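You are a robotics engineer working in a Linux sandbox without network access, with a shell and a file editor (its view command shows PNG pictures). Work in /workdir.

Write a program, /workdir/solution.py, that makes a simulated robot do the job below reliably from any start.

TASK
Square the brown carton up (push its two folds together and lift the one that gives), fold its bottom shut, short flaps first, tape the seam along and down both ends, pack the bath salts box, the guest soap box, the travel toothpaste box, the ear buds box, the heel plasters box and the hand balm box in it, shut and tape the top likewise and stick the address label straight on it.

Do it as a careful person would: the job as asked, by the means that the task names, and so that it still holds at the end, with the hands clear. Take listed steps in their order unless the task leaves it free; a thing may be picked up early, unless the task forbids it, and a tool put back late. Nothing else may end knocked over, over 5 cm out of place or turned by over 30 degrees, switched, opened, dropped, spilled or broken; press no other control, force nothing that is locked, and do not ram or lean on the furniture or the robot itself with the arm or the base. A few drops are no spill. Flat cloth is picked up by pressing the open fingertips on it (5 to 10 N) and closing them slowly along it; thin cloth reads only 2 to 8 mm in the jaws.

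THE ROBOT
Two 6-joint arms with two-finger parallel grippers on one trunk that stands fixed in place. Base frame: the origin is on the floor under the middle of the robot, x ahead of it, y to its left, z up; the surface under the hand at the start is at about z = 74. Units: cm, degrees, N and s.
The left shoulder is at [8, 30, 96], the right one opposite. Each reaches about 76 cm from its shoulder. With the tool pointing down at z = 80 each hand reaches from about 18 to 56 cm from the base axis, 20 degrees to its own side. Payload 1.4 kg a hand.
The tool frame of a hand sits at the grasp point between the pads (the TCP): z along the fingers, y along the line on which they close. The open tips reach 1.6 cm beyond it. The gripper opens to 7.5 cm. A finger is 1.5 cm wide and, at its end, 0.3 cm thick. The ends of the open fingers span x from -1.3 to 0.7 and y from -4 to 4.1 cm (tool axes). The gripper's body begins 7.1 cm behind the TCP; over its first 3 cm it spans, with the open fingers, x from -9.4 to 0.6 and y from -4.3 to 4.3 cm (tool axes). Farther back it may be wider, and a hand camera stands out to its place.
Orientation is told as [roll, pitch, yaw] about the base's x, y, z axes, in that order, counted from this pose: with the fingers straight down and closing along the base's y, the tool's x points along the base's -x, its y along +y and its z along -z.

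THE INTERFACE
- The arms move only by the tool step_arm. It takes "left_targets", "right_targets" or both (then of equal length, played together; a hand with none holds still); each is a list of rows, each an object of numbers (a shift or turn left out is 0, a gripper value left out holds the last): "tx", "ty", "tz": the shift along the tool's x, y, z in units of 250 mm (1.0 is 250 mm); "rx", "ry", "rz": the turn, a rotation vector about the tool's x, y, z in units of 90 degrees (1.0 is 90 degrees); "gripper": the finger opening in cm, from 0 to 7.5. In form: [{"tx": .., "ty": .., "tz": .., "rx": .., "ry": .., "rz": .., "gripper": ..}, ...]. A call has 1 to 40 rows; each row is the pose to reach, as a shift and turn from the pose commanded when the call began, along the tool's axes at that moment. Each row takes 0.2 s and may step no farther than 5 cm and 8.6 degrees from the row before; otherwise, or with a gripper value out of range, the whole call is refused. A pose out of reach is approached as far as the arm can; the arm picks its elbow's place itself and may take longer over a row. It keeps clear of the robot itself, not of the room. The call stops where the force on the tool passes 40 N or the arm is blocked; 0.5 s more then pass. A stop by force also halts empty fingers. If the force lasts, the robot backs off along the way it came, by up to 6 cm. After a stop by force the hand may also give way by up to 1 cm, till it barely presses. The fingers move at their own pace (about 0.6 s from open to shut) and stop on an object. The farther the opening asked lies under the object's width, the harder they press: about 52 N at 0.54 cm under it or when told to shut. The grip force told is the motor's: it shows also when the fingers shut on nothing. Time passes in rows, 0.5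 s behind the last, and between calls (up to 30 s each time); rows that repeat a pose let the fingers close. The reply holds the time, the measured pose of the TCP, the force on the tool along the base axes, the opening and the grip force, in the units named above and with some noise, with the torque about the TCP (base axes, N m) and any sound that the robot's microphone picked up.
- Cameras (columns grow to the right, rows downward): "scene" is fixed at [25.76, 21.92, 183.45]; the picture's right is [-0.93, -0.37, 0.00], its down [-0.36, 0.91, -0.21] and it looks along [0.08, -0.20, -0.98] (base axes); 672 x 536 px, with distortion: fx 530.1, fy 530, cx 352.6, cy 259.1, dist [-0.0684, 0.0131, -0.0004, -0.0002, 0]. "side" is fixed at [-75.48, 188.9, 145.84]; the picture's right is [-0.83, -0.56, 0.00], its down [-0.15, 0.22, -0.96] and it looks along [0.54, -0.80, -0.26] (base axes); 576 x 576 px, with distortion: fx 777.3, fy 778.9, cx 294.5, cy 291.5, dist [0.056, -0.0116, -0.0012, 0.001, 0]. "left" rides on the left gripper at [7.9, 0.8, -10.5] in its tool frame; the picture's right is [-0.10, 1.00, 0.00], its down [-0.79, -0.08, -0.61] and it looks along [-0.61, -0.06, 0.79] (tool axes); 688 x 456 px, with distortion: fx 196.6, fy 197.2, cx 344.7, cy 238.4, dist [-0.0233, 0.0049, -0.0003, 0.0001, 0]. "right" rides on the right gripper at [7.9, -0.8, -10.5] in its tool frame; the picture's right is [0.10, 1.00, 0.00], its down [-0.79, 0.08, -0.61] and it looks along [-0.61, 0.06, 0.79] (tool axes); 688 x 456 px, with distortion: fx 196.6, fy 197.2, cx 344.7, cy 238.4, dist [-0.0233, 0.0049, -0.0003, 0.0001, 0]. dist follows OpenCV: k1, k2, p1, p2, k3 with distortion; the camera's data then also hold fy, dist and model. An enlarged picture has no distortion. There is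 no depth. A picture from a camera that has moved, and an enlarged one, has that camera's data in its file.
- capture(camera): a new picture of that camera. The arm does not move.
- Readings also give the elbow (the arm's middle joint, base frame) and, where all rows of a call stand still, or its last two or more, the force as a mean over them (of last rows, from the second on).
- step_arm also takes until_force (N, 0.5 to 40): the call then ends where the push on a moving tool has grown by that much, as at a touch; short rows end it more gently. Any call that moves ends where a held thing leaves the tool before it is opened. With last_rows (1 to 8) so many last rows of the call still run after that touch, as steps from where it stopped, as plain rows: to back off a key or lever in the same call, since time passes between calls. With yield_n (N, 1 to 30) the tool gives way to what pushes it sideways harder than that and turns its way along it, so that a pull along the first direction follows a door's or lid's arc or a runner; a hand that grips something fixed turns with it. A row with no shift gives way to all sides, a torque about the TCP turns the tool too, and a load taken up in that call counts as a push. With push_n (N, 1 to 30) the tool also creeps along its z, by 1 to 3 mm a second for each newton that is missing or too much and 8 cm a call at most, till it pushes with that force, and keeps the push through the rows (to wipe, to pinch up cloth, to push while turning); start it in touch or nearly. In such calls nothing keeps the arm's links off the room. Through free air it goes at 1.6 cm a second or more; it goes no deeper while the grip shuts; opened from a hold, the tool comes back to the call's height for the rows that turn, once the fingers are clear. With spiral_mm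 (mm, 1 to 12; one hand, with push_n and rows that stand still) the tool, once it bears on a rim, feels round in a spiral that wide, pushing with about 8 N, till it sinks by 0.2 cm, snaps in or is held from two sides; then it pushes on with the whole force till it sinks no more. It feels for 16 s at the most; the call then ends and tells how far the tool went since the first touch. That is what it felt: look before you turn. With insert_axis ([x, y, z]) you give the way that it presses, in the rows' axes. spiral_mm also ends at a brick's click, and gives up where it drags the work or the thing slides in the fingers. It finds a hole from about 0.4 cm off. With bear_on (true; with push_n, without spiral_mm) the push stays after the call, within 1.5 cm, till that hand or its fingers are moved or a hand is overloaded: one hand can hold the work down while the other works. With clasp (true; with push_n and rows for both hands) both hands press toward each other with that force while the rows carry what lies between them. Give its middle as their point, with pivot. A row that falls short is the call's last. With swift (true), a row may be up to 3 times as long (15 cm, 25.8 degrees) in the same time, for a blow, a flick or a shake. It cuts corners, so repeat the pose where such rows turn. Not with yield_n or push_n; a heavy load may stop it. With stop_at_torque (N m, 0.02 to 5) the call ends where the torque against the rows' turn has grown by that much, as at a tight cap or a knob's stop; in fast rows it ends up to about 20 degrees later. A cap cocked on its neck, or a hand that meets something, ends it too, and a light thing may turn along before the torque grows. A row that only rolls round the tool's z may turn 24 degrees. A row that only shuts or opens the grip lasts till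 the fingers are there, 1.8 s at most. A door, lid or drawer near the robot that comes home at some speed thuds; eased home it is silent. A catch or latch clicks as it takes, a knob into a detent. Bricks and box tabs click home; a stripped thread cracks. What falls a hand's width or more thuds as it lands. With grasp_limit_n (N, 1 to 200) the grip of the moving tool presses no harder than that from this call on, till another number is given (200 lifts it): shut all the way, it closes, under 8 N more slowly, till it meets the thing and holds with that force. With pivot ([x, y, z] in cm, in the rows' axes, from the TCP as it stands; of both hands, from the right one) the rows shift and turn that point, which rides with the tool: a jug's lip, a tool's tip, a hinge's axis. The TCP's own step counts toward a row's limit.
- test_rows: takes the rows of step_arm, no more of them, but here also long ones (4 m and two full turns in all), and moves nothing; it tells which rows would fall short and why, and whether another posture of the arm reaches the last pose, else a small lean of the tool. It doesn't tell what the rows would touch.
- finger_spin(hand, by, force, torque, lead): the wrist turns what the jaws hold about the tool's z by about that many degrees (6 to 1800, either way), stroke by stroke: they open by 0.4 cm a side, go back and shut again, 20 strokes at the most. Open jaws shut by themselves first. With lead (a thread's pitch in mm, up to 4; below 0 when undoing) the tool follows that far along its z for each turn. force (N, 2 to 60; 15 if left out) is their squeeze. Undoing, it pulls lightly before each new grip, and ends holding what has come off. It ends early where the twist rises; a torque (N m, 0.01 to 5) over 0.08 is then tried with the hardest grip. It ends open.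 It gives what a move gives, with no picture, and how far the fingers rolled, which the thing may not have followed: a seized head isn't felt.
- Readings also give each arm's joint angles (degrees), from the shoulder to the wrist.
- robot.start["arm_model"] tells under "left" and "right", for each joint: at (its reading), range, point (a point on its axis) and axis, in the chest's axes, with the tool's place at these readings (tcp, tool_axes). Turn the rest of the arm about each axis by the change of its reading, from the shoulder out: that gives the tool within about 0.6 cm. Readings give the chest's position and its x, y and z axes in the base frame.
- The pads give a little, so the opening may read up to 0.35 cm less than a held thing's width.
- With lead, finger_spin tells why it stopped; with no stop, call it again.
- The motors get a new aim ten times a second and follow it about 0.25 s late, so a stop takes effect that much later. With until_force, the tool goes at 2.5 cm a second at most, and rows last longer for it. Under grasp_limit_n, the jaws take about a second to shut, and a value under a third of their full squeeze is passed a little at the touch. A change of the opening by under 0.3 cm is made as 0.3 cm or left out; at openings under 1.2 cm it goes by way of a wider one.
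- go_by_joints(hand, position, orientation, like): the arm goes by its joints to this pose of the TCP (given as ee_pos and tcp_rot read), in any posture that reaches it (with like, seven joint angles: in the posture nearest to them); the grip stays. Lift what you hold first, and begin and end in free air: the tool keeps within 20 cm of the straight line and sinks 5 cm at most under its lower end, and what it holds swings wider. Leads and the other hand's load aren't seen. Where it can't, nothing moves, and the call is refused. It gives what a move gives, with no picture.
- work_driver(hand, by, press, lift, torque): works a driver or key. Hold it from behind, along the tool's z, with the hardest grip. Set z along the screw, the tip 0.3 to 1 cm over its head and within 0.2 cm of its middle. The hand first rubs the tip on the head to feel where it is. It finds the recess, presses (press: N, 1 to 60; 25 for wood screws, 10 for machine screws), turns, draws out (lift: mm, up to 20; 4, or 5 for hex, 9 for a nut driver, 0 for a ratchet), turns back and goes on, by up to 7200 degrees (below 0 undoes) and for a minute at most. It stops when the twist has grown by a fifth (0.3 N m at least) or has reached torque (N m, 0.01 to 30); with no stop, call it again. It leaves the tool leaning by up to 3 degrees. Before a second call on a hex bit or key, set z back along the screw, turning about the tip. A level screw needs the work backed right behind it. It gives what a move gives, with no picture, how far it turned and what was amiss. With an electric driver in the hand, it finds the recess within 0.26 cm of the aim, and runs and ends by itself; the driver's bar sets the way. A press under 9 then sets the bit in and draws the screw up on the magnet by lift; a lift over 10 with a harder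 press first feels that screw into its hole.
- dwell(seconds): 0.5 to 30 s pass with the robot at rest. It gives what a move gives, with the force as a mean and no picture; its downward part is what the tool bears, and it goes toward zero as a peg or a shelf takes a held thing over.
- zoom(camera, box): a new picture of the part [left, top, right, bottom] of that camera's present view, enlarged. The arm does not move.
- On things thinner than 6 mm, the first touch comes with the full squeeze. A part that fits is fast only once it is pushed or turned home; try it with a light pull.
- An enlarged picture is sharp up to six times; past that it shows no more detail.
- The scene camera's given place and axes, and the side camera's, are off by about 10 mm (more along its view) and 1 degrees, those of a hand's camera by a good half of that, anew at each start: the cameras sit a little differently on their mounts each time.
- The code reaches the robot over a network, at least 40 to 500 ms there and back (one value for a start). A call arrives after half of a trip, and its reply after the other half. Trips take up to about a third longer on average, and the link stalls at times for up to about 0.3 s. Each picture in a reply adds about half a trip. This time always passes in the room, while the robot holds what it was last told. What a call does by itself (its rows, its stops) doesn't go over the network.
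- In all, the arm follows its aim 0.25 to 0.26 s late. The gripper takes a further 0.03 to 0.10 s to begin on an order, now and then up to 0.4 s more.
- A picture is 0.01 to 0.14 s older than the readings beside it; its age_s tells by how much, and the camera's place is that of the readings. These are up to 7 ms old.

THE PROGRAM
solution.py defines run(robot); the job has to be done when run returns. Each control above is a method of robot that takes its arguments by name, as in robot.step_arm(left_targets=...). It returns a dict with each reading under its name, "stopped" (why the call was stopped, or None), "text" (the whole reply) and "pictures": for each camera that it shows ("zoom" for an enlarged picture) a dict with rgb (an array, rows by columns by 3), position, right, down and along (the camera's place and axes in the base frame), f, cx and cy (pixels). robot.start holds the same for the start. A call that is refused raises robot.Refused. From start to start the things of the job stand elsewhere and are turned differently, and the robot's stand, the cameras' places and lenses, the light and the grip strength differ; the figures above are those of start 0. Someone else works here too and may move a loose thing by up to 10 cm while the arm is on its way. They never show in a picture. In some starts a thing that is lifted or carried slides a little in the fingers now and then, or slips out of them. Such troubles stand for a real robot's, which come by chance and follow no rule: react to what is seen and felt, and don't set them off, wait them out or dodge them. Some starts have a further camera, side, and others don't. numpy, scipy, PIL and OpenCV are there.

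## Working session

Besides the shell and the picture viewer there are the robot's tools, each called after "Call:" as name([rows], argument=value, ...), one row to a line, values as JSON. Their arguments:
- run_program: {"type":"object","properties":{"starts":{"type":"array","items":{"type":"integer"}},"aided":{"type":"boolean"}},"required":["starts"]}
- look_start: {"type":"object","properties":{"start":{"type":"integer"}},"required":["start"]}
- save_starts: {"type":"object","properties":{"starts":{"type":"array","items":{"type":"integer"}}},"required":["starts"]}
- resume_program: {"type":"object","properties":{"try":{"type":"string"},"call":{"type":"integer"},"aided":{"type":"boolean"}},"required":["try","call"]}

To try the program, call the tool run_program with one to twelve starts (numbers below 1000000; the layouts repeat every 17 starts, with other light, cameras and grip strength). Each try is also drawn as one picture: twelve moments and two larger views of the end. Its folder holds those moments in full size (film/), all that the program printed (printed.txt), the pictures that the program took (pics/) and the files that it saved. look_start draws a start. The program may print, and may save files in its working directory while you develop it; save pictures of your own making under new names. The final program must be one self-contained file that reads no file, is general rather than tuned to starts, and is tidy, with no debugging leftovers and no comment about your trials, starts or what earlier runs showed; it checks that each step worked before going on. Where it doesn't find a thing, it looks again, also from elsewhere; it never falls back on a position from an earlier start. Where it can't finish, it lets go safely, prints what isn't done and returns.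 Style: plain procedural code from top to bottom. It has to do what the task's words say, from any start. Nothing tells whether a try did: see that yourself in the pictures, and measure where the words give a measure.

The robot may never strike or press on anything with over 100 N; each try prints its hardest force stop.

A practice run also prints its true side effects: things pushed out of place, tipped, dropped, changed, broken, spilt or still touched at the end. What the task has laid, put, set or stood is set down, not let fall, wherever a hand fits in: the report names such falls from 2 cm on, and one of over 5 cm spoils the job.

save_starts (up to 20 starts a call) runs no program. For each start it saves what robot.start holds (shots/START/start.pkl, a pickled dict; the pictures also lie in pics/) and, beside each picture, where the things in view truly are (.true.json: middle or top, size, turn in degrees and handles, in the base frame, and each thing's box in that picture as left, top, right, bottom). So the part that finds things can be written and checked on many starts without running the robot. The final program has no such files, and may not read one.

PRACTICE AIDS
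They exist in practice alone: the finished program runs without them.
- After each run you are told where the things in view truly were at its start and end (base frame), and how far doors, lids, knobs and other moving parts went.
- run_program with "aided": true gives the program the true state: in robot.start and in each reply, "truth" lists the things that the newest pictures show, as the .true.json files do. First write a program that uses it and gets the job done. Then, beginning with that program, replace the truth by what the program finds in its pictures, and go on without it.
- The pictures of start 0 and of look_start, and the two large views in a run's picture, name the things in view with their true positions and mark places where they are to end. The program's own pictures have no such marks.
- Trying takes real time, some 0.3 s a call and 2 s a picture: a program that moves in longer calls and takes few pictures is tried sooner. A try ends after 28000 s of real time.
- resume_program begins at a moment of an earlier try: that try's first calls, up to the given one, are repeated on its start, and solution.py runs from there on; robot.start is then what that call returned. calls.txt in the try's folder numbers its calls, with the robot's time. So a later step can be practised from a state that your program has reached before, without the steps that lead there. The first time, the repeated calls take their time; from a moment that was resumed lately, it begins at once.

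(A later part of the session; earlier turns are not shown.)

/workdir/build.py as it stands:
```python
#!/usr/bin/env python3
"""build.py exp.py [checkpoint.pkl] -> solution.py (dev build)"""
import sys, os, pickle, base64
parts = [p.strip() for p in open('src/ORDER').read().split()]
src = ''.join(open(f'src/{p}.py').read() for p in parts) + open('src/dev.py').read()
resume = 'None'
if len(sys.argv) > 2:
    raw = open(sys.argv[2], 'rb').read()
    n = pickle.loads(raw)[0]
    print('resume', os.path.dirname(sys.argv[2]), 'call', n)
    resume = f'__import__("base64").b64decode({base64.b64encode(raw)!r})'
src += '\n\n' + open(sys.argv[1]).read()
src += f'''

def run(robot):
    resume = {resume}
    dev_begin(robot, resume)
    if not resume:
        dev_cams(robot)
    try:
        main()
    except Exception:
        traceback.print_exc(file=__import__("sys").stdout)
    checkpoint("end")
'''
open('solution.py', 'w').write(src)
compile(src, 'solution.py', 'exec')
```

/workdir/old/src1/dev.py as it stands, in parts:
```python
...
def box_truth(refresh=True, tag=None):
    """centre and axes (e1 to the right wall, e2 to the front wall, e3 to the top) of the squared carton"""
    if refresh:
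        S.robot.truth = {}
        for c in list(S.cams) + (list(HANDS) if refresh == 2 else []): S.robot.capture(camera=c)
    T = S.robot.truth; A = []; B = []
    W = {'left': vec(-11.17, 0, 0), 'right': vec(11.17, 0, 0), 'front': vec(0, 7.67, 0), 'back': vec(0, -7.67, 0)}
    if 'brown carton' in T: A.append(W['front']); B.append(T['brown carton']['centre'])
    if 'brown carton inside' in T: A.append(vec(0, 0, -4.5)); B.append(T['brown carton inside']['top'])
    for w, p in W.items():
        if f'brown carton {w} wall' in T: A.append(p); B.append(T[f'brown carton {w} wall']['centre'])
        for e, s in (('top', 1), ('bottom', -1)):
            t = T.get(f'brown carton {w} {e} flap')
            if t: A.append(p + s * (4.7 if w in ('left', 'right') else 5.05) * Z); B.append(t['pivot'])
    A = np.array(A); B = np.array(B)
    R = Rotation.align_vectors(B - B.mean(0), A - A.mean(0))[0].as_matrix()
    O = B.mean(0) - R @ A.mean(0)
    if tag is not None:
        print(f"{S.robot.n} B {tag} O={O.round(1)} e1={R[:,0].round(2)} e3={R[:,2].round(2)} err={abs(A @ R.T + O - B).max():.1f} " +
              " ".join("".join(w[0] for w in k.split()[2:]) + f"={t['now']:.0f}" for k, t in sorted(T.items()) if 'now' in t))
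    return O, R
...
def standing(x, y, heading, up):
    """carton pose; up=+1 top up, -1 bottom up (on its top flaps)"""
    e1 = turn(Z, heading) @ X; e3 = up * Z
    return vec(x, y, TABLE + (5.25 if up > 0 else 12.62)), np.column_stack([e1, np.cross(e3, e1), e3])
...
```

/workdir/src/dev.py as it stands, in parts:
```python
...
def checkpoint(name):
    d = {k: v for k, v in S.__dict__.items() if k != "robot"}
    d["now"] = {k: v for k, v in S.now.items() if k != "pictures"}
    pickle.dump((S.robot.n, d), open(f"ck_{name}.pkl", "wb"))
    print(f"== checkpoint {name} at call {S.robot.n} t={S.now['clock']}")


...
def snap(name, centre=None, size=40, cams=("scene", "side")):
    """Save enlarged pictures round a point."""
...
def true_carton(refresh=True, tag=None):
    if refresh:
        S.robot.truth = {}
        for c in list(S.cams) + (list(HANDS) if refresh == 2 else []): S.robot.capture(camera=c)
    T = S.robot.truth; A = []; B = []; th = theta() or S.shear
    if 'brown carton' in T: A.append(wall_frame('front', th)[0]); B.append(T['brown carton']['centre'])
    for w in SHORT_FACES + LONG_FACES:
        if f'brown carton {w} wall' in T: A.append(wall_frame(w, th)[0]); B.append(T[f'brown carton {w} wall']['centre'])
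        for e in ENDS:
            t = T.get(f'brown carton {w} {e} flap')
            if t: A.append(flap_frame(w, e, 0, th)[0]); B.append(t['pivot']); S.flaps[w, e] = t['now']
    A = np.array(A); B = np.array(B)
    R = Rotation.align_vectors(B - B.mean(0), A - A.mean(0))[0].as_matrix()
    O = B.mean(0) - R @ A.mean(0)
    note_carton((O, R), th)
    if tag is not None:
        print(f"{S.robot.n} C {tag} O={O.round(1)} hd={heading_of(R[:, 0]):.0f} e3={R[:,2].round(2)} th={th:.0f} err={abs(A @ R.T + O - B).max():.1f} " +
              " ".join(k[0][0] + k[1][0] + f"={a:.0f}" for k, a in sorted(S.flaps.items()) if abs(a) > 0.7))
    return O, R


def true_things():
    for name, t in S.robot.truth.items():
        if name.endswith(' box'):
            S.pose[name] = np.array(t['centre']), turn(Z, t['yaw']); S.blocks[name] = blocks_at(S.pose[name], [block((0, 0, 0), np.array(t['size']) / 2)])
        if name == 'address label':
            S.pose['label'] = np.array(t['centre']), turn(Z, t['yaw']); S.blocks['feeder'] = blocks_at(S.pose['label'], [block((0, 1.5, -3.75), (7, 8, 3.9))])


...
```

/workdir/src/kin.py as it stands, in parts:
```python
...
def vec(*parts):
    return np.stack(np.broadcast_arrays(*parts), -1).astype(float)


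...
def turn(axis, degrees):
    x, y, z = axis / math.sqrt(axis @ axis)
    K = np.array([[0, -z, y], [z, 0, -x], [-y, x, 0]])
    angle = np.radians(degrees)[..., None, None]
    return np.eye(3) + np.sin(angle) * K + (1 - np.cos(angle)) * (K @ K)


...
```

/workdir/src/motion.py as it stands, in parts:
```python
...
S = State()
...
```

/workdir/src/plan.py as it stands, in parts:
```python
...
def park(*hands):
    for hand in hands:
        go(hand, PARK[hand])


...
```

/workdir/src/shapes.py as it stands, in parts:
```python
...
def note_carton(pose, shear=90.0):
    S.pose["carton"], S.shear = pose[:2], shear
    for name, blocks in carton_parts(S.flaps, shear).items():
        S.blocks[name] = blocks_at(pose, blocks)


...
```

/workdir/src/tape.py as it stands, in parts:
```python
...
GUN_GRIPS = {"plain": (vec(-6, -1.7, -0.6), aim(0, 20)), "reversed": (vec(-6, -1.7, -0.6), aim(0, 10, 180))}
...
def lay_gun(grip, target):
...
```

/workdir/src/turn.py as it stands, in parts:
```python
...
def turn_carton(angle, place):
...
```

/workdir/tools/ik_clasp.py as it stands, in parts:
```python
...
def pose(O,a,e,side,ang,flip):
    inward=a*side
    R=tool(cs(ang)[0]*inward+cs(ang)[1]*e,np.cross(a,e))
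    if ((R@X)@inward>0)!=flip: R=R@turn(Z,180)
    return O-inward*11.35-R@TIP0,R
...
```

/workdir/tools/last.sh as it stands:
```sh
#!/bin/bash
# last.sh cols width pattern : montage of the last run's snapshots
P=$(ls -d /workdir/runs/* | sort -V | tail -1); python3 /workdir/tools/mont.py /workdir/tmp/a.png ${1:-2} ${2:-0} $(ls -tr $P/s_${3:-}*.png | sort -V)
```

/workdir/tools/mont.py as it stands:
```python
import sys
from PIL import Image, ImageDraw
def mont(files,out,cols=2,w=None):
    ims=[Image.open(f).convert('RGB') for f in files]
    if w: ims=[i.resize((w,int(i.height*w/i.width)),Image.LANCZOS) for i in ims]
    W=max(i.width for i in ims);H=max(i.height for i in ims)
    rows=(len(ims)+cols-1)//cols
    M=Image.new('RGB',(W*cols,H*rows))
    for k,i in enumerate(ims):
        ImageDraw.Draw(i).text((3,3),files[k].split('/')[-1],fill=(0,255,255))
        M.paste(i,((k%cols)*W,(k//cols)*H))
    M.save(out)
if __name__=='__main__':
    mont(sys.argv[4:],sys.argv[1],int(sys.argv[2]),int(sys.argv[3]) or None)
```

```bash
cd /workdir && python3 - <<'EOF'
s=open('src/dev.py').read()
s=s.replace('''    A = np.array(A); B = np.array(B)
    R = Rotation''','''    if 'brown carton inside' in T: A.append(vec(0, 0, -4.5)); B.append(T['brown carton inside']['top'])
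    A = np.array(A); B = np.array(B)
    R = Rotation''')
open('src/dev.py','w').write(s)
EOF
cat > exp/e37.py <<'EOF'
def main():
    note_carton(standing(48.8,-7.4,-25,'bottom') , 87)
    turned=(vec(46,-50,76.9), turn(Z,62.0))
    lay_gun(GUN_GRIPS['reversed'], turned); park('right')
    true_carton(tag='start'); true_things()
    for S.pivot in (1,3):
        turn_carton(-90, vec(50,-6,0)); true_carton(tag='turned')
    park('left','right'); true_carton(tag='upright'); snap('z',S.pose['carton'][0],40)
    checkpoint('upright')
EOF
python3 build.py exp/e37.py runs/050_start5/ck_taped.pkl
```

```text
resume runs/050_start5 call 212
```

Call:
resume_program(try="runs/050_start5", call=212, aided=true)

```text
start 5: the program ran to its end; ended at 470 s after 24 calls; force stops 0; side effects: none; picture: runs/051_start5/film.png
truly, at the start (base frame, cm): brown carton middle [50.3, 3.5, 74.2], turned -90.0 degrees; bath salts box middle [52.3, 31.6, 76.0], turned -140.0 degrees; brown carton inside top [45.8, 3.5, 81.8], turned -90.0 degrees; guest soap box middle [43.6, 20.6, 75.5], turned 149.0 degrees; travel toothpaste box middle [70.2, 3.2, 75.4], turned -93.0 degrees; ear buds box middle [60.4, -30.4, 75.9], turned 28.0 degrees; heel plasters box middle [54.5, 46.1, 75.2], turned -149.0 degrees; hand balm box middle [46.7, -31.2, 76.0], turned -75.0 degrees; address label middle [69.8, 25.5, 81.5], turned -74.0 degrees; brown carton back bottom flap middle [41.3, -11.5, 75.1], turned to 0.0 degrees (shut 90.0, open 0.0); brown carton right bottom flap middle [41.7, -15.0, 74.4], turned to -0.0 degrees (shut 90.0, open 0.0); brown carton back wall middle [50.2, -11.5, 75.1], turned to 178.0 degrees (shut 90.0, open 0.0); brown carton front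 bottom flap middle [41.4, 3.5, 74.2], turned to 0.0 degrees (shut 90.0, open 0.0); brown carton left bottom flap middle [41.8, 7.0, 74.8], turned to 0.0 degrees (shut 90.0, open 0.0); brown carton left wall middle [50.3, 7.0, 74.8], turned to 2.0 degrees (shut 90.0, open 0.0); brown carton back top flap middle [59.1, -11.5, 75.1], turned to 0.0 degrees (shut 90.0, open 0.0)
truly, at the end (base frame, cm): brown carton middle [50.7, -7.7, 86.6], turned -27.0 degrees; bath salts box middle [52.3, 31.6, 76.0], turned -140.0 degrees; brown carton inside top [54.2, -0.9, 91.1], turned -27.0 degrees; guest soap box middle [43.6, 21.0, 75.5], turned 151.0 degrees; travel toothpaste box middle [70.2, 3.2, 75.4], turned -93.0 degrees; ear buds box middle [60.4, -30.4, 75.9], turned 28.0 degrees; heel plasters box middle [54.5, 46.1, 75.2], turned -149.0 degrees; hand balm box middle [46.7, -31.2, 76.0], turned -75.0 degrees; address label middle [69.8, 25.5, 81.5], turned -74.0 degrees; brown carton back bottom flap middle [56.5, 2.3, 91.7], turned to 90.3 degrees (shut 90.0, open 0.0); brown carton right bottom flap middle [61.1, -4.2, 91.3], turned to 90.3 degrees (shut 90.0, open 0.0); brown carton back wall middle [58.2, 5.7, 86.6], turned to 92.6 degrees (shut 90.0, open 0.0); brown carton front bottom flap middle [52.4, -4.3, 91.7], turned to 90.3 degrees (shut 90.0, open 0.0); brown carton left bottom flap middle [47.8, 2.2, 91.1], turned to 93.8 degrees (shut 90.0, open 0.0); brown carton right wall middle [64.4, -6.1, 86.6], turned to 87.4 degrees (shut 90.0, open 0.0); brown carton front top flap middle [50.7, -7.8, 77.8], turned to -0.7 degrees (shut 90.0, open 0.0)
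truly, parts that move: brown carton back bottom flap turns from 90 (shut) to 0 (open) degrees: 0 at the start, 0 to 90.3 on the way, 90.3 at the end; brown carton right bottom flap turns from 90 (shut) to 0 (open) degrees: -0 at the start, -0 to 91 on the way, 90.3 at the end; brown carton back wall turns from 90 (shut) to 0 (open) degrees: 178 at the start, 91.9 to 178 on the way, 92.6 at the end; brown carton front bottom flap turns from 90 (shut) to 0 (open) degrees: 0 at the start, 0 to 90.4 on the way, 90.3 at the end; brown carton left bottom flap turns from 90 (shut) to 0 (open) degrees: 0 at the start, 0 to 94.2 on the way, 93.8 at the end; brown carton left wall turns from 90 (shut) to 0 (open) degrees: 2 at the start, 2 to 88.1 on the way, 87.4 at the end; brown carton back top flap turns from 90 (shut) to 0 (open) degrees: 0 at the start, 0 to 1.9 on the way, 1.9 at the end; brown carton right wall turns from 90 (shut) to 0 (open) degrees: 87.6 at the start, 87.4 to 87.8 on the way, 87.4 at the end
solution.py:1216: UserWarning: Optimal rotation is not uniquely or poorly defined for the given sets of vectors.
  R = Rotation.align_vectors(B - B.mean(0), A - A.mean(0))[0].as_matrix()
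220 C start O=[ 51.4 -10.   88.9] hd=-76 e3=[ 0.62 -0.61 -0.5 ] th=87 err=0.0 bb=90 fb=90 ft=1 lb=94 lt=1 rb=90
clasp 0.5397995848719086 (hd -87 lean 72 q [23. 62. 23.]) (hd 23 lean 78 q [-71.  -0. -28.]) (hd 45 lean 76 q [-55. -34.   7.]) (hd 71 lean 84 q [-60. -67.  44.])
226 clasped bbf=90 bw=93 fbf=90 lbf=94 rbf=91 rw=87 [46.4, -10.7, 86.6] -32.0 90
229 1 bbf=90 bw=93 fbf=90 lbf=94 lw=87 rbf=91 rw=87 [46.3, -10.6, 86.6] -32.0 90
232 4 bbf=90 bw=93 fbf=90 ftf=-1 lbf=94 rbf=90 rw=87 [46.6, -9.7, 86.6] -31.0 90
235 C turned O=[54.4 -1.  86.6] hd=-27 e3=[ 0. -0. -1.] th=87 err=0.2 bb=90 fb=90 lb=94 lt=1 rb=90
clasp 2.3005752861126236 (hd -87 lean 72 q [ 37.  71. -12.]) (hd 37 lean 76 q [-73. -10. -65.]) (hd 58 lean 71 q [-31. -42. -33.]) (hd 73 lean 73 q [-21. -65.  -7.])
Traceback (most recent call last):
  File "solution.py", line 1264, in run
    main()
    ~~~~^^
  File "solution.py", line 1253, in main
    turn_carton(-90, vec(50,-6,0)); true_carton(tag='turned')
    ~~~~~~~~~~~^^^^^^^^^^^^^^^^^^^
  File "solution.py", line 1064, in turn_carton
    go(hand, shifted(paths[hand][0], 2.5 * out[hand]))
    ~~^^^^^^^^^^^^^^^^^^^^^^^^^^^^^^^^^^^^^^^^^^^^^^^^
  File "solution.py", line 585, in go
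    raise Trouble("a place is out of reach")
<run_path>.Trouble: a place is out of reach
== checkpoint end at call 236 t=470.4
```

```bash
cd /workdir && tools/last.sh 2 800
```

```text
(no output)
```

View /workdir/tmp/a.png

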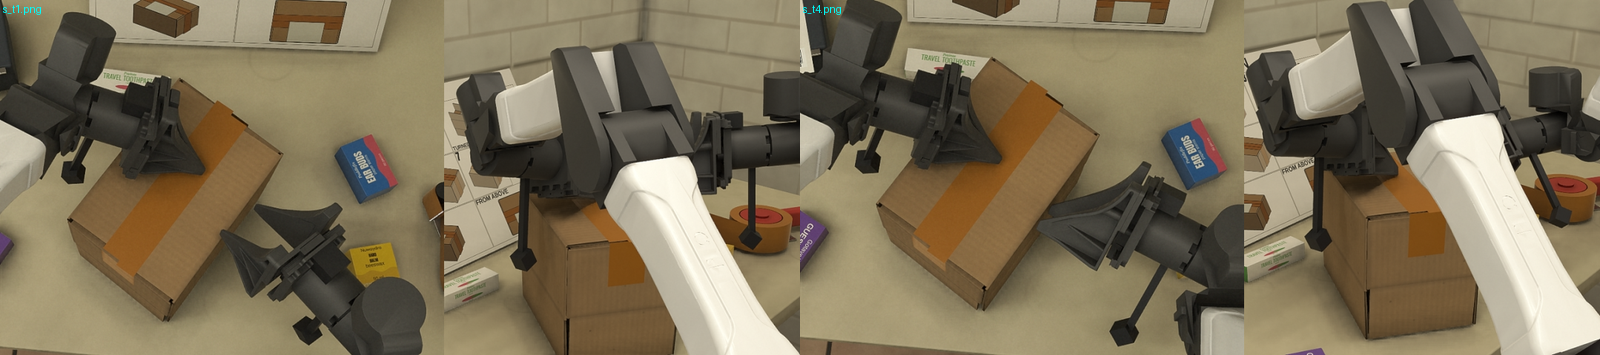

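```bash
cd /workdir && cat src/ORDER && wc -l src/*.py && cat src/kin.py src/motion.py
```

```text
kin motion shapes plan fold tape turn
  173 src/dev.py
  265 src/fold.py
  170 src/kin.py
  189 src/motion.py
  121 src/plan.py
  131 src/shapes.py
  130 src/tape.py
   65 src/turn.py
 1244 total
import itertools
import math

import cv2
import numpy as np
from scipy import ndimage
from scipy.optimize import least_squares
from scipy.spatial.transform import Rotation

# ---------------------------------------------------------------- geometry and the arms' kinematics
# A pose is a pair of place and axes. Most functions take one value or a whole array of them.

HANDS = ("left", "right")
SIDE = {"left": 1.0, "right": -1.0}
TABLE = 74.0
X, Y, Z = np.eye(3)
TOOL_DOWN = np.diag([-1.0, 1.0, -1.0])
WRIST_TO_TCP = np.array([4.4, 0.0, 16.635])
JOINT_LOW = np.array([-140.0, -88.0, 22.0, -88.0, -88.0, -118.0])
JOINT_HIGH = np.array([140.0, 118.0, 175.0, 88.0, 88.0, 118.0])
JOINT_STIFFNESS = np.array([80.0, 80.0, 80.0, 11.0, 11.0, 11.0])
JOINT_LAG = np.array([0.24, 0.55, 0.55, 0.5, 0.45, 0.4])


def vec(*parts):
    return np.stack(np.broadcast_arrays(*parts), -1).astype(float)


def norm(v):
    return np.linalg.norm(v, axis=-1)


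def unit(v):
    return v / norm(v)[..., None]


def apply(R, v):
    return (R @ v[..., None])[..., 0]


def transposed(R):
    return np.swapaxes(R, -1, -2)


def cos_sin(degrees):
    return np.cos(np.radians(degrees)), np.sin(np.radians(degrees))


def toward(heading):
    return vec(*cos_sin(heading), 0)


def heading_of(direction):
    return np.degrees(np.arctan2(direction[..., 1], direction[..., 0]))


def wrap(degrees, period=360.0):
    return (degrees + period / 2) % period - period / 2


def turn(axis, degrees):
    x, y, z = axis / math.sqrt(axis @ axis)
    K = np.array([[0, -z, y], [z, 0, -x], [-y, x, 0]])
    angle = np.radians(degrees)[..., None, None]
    return np.eye(3) + np.sin(angle) * K + (1 - np.cos(angle)) * (K @ K)


def rotvec(R):
    return Rotation.from_matrix(R).as_rotvec()


def from_rotvec(v):
    return Rotation.from_rotvec(v).as_matrix()


def angle_between(A, B):
    return np.degrees(np.arccos(np.clip(((A * B).sum((-1, -2)) - 1) / 2, -1, 1)))


def axes_of(x, y, z):
    return np.stack(np.broadcast_arrays(x, y, z), -1)


def compose(a, b):
    """Pose b, given in the frame of pose a."""
    return a[0] + apply(a[1], b[0]), a[1] @ b[1]


def invert(a):
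    return -apply(transposed(a[1]), a[0]), transposed(a[1])


def point_of(pose, point):
    return pose[0] + apply(pose[1], point)


def shifted(pose, by):
    return (pose[0] + by, *pose[1:])


def grid(*ranges):
    """One array for each range, which together hold all their combinations."""
    return [part.ravel().astype(float) for part in np.meshgrid(*ranges)]


def pick(pose, k):
    return tuple(part[k] for part in pose)


def rpy(roll, pitch, yaw):
    return turn(Z, yaw) @ turn(Y, pitch) @ turn(X, roll) @ TOOL_DOWN


def tool(along, closing):
    """Tool axes with the fingers along one direction and closing along the other."""
    z = unit(along)
    y = unit(closing - z * (z * closing).sum(-1, keepdims=True))
    return axes_of(np.cross(y, z), y, z)


def aim(heading, lean, roll=0.0):
    """Tool axes leaning from straight down toward a heading, rolled about the fingers."""
    return turn(Z, heading) @ turn(Y, -lean) @ TOOL_DOWN @ turn(Z, roll)


def arm_base(hand):
    return np.array([6.0, 30.0 * SIDE[hand], 96.0])


def arm_chain(hand, q):
    """Places of shoulder, elbow, bend of the forearm, wrist, wrist centre and TCP, and the tool's axes."""
    q = np.moveaxis(q, -1, 0)
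    A = turn(Z, q[0])
    fore, last = A @ turn(Y, q[1] + q[2] - 90), A @ turn(Y, q[1] + q[2] + q[3] - 180)
    shoulder = arm_base(hand) + A @ (2.0 * X)
    elbow = shoulder + A @ turn(Y, q[1]) @ (26.4 * Z)
    wrist = elbow + fore @ (24.5 * X + 6.0 * Z)
    centre = wrist - last @ (7.4 * Z)
    R = last @ turn(X, -q[4]) @ turn(Z, -q[5]) @ TOOL_DOWN
    return [shoulder, elbow, elbow + fore @ (6.0 * X + 6.0 * Z), wrist, centre, centre + R @ WRIST_TO_TCP], R


def forward(hand, q):
    points, R = arm_chain(hand, q)
    return points[-1], R


def inverse(hand, p, R):
    """Joint angles for a pose of the TCP; the stretched arm's where it is too far."""
    c = p - R @ WRIST_TO_TCP - arm_base(hand)
    heading = heading_of(c)
    M = turn(Z, -heading) @ R @ TOOL_DOWN
    pitch = np.arctan2(M[..., 0, 2], M[..., 2, 2])
    swing = np.arcsin(np.clip(M[..., 1, 2], -1, 1))
    roll = np.arctan2(-M[..., 1, 0], M[..., 1, 1])
    r = norm(c[..., :2]) - 2.0 + 7.4 * np.sin(pitch)
    h = c[..., 2] + 7.4 * np.cos(pitch)
    upper, fore = 26.4, math.hypot(24.5, 6.0)
    bend = np.arccos(np.clip((r * r + h * h - upper ** 2 - fore ** 2) / (2 * upper * fore), -1, 1))
    lift = np.arctan2(r, h) - np.arctan2(fore * np.sin(bend), upper + fore * np.cos(bend))
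    elbow = bend + math.atan2(6.0, 24.5)
    return np.degrees(vec(np.radians(heading), lift, elbow, pitch + math.pi - lift - elbow, swing, roll))


def jacobian(hand, q):
    """Rows for the six joints: the TCP's way (m) and turn for a radian of each."""
    (shoulder, elbow, _, wrist, centre, p), R = arm_chain(hand, q)
    A = turn(Z, q[0])
    axes = np.array([Z, A @ Y, A @ Y, A @ Y, -A @ turn(Y, q[1] + q[2] + q[3] - 180) @ X, R @ Z])
    return np.hstack([np.cross(axes, p - np.array([arm_base(hand), shoulder, elbow, wrist, centre, centre])) / 100, axes])


# ---------------------------------------------------------------- moving the arms

class State:
    """What the program knows: the robot, its last readings and what has been measured."""


S = State()


class Trouble(Exception):
    """A step did not work."""


def begin(robot):
    S.robot = robot
    S.now = robot.start
    S.flaw = {hand: np.zeros(18) for hand in HANDS}
    S.sent = {hand: read_pose(hand) for hand in HANDS}
    S.lead = {hand: np.zeros(6) for hand in HANDS}
    S.goal, S.load, S.carried, S.pose, S.blocks = {}, {}, {}, {}, {}


def other(hand):
    return HANDS[hand == "left"]


def read_pose(hand):
    return np.array(S.now[hand + "_ee_pos"], float), rpy(*S.now[hand + "_tcp_rot"])


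def pose_at(hand, q, flaw=None):
    """Where the tool truly is at these joint readings.

    A flaw holds six joint offsets, the camera mount's shift and turn, and the arm base's."""
    flaw = S.flaw[hand] if flaw is None else flaw
    p, R = forward(hand, q + flaw[:6])
    tilt = from_rotvec(np.radians(flaw[15:18]))
    return arm_base(hand) + flaw[12:15] + (p - arm_base(hand)) @ tilt.T, tilt @ R


def joints_at(hand, pose):
    """The joint readings that put the tool truly at this pose."""
    flaw = S.flaw[hand]
    tilt = from_rotvec(np.radians(flaw[15:18]))
    p = arm_base(hand) + (pose[0] - arm_base(hand) - flaw[12:15]) @ tilt
    return inverse(hand, p, tilt.T @ pose[1]) - flaw[:6]


def wrench(push, lever):
    return np.r_[push, np.cross(lever, push) / 100]


def placed(point, R, offset, push=np.zeros(3)):
    """The pose that puts a point riding with the tool at a place, where it exerts a force."""
    return point - R @ offset, R, wrench(push, R @ offset)


def pushing(pose, push):
    return pose[0], pose[1], wrench(push, np.zeros(3))


def joints_to_send(hand, pose):
    """The joint angles to ask for a true pose; its third part, if any, is a force and torque to exert there."""
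    q = joints_at(hand, pose)
    effort = pose[2] if len(pose) > 2 else np.zeros(6)
    if hand in S.load:
        weight, centre = S.load[hand]
        effort = effort + wrench(weight * Z, pose[1] @ centre)
    return q + np.degrees(jacobian(hand, q) @ effort / JOINT_STIFFNESS)


def joint_slack(q):
    """Degrees left before the nearest joint's end; below zero where a pose is out of reach."""
    return np.minimum(q - JOINT_LOW, JOINT_HIGH - q).min(-1)


def slack(hand, pose):
    return joint_slack(joints_at(hand, pose))


def where(hand):
    return pose_at(hand, inverse(hand, *read_pose(hand)))


def aimed(hand):
    return S.goal.get(hand) or pose_at(hand, inverse(hand, *S.sent[hand]))


def gap(hand):
    return S.now[hand + "_finger_gap"]


def force(hand):
    return np.array(S.now[hand + "_ft_force"], float)


def between(a, b, t):
    """The pose a fraction t of the way from pose a to pose b."""
    push = sum(share * pose[2] for share, pose in ((1 - t, a), (t, b)) if len(pose) > 2)
    return a[0] + t * (b[0] - a[0]), a[1] @ from_rotvec(t * rotvec(a[1].T @ b[1])), push + np.zeros(6)


def rows_between(pairs, step, swing):
    """How many rows it takes to get from the first to the second pose of all these pairs."""
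    count = max(max(norm(b[0] - a[0]) / step, angle_between(a[1], b[1]) / swing) for a, b in pairs)
    return max(1, math.ceil(count - 1e-6))


def as_row(origin, pose):
    shift = origin[1].T @ (pose[0] - origin[0]) / 25.0
    spin = rotvec(origin[1].T @ pose[1]) / (math.pi / 2)
    return dict(zip(("tx", "ty", "tz", "rx", "ry", "rz"), map(float, (*shift, *spin))))


def move(left=None, right=None, step=2.0, swing=6.0, grip=None, hold=0, **options):
    """Lead the hands through lists of true poses; true if nothing stopped them.

    Each joint's aim runs ahead by what its friction would hold it back."""
    paths = {hand: path for hand, path in (("left", left), ("right", right)) if path}
    if any(slack(hand, pose) < -4 for hand, path in paths.items() for pose in path):
        raise Trouble("a place is out of reach")
    last = {hand: aimed(hand) for hand in paths}
    joints = {hand: joints_to_send(hand, last[hand]) for hand in paths}
    rows = []
    for k in range(max(len(path) for path in paths.values())):
        goal = {hand: path[min(k, len(path) - 1)] for hand, path in paths.items()}
        count = rows_between([(forward(h, joints[h]), forward(h, joints_to_send(h, goal[h]))) for h in paths], step, swing)
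        for i in range(count):
            rows.append({})
            for hand in paths:
                q = joints_to_send(hand, between(last[hand], goal[hand], (i + 1) / count))
                S.lead[hand] = np.clip(S.lead[hand] + 2 * (q - joints[hand]), -JOINT_LAG, JOINT_LAG)
                joints[hand], rows[-1][hand] = q, forward(hand, q + S.lead[hand])
        last = goal
    S.goal.update(last)
    return play(rows + rows[-1:] * hold, grip, **options)


def play(rows, grip=None, **options):
    """Send rows of poses, as the motors read them, in as few calls as they allow."""
    hands, queue = list(rows[0]), []
    for before, row in zip([S.sent] + rows, rows):
        count = rows_between([(before[hand], row[hand]) for hand in hands], 4.8, 8.3)
        queue += [{hand: between(before[hand], row[hand], (i + 1) / count)[:2] for hand in hands} for i in range(count)]
    while queue:
        part = list(itertools.takewhile(lambda row: all(angle_between(S.sent[h][1], row[h][1]) < 150 for h in hands), queue[:40]))
        queue = queue[len(part):]
        call = {hand + "_targets": [as_row(S.sent[hand], row[hand]) for row in part] for hand in hands}
        for hand, opening in (grip or {}).items():
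            call[hand + "_targets"][0]["gripper"] = float(opening)
        S.now = S.robot.step_arm(**call, **options)
        if S.now["stopped"] or "as far as the arm can" in S.now["text"]:
            for hand in hands:
                S.sent[hand] = nearest_on([S.sent[hand]] + [row[hand] for row in part], read_pose(hand))
                S.goal.pop(hand, None)
            return False
        S.sent.update(part[-1])
    return True


def nearest_on(path, pose):
    """The pose on a path that lies nearest to the given one."""
    options = [between(a, b, t)[:2] for a, b in zip(path, path[1:]) for t in np.linspace(0, 1, 11)]
    return min(options, key=lambda o: norm(o[0] - pose[0]) + 0.1 * angle_between(o[1], pose[1]))


def fingers(rows=4, **openings):
    options = {key: openings.pop(key) for key in list(openings) if key not in HANDS}
    return play([{hand: S.sent[hand] for hand in openings}] * rows, openings, **options)


def rest(seconds=0.5):
    S.now = S.robot.dwell(seconds=seconds)


def settle(tolerance=0.15, **goals):
    """Make up for what the soft joints fall short of these poses, in free air."""
    for _ in range(3):
        paths = {}
        for hand, goal in goals.items():
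            p, R = where(hand)
            if norm(goal[0] - p) > tolerance or angle_between(goal[1], R) > 6 * tolerance:
                sent = aimed(hand)
                paths[hand] = [(sent[0] + 0.7 * (goal[0] - p), from_rotvec(0.7 * rotvec(goal[1] @ R.T)) @ sent[1])]
        if not paths:
            return
        move(**paths)
```

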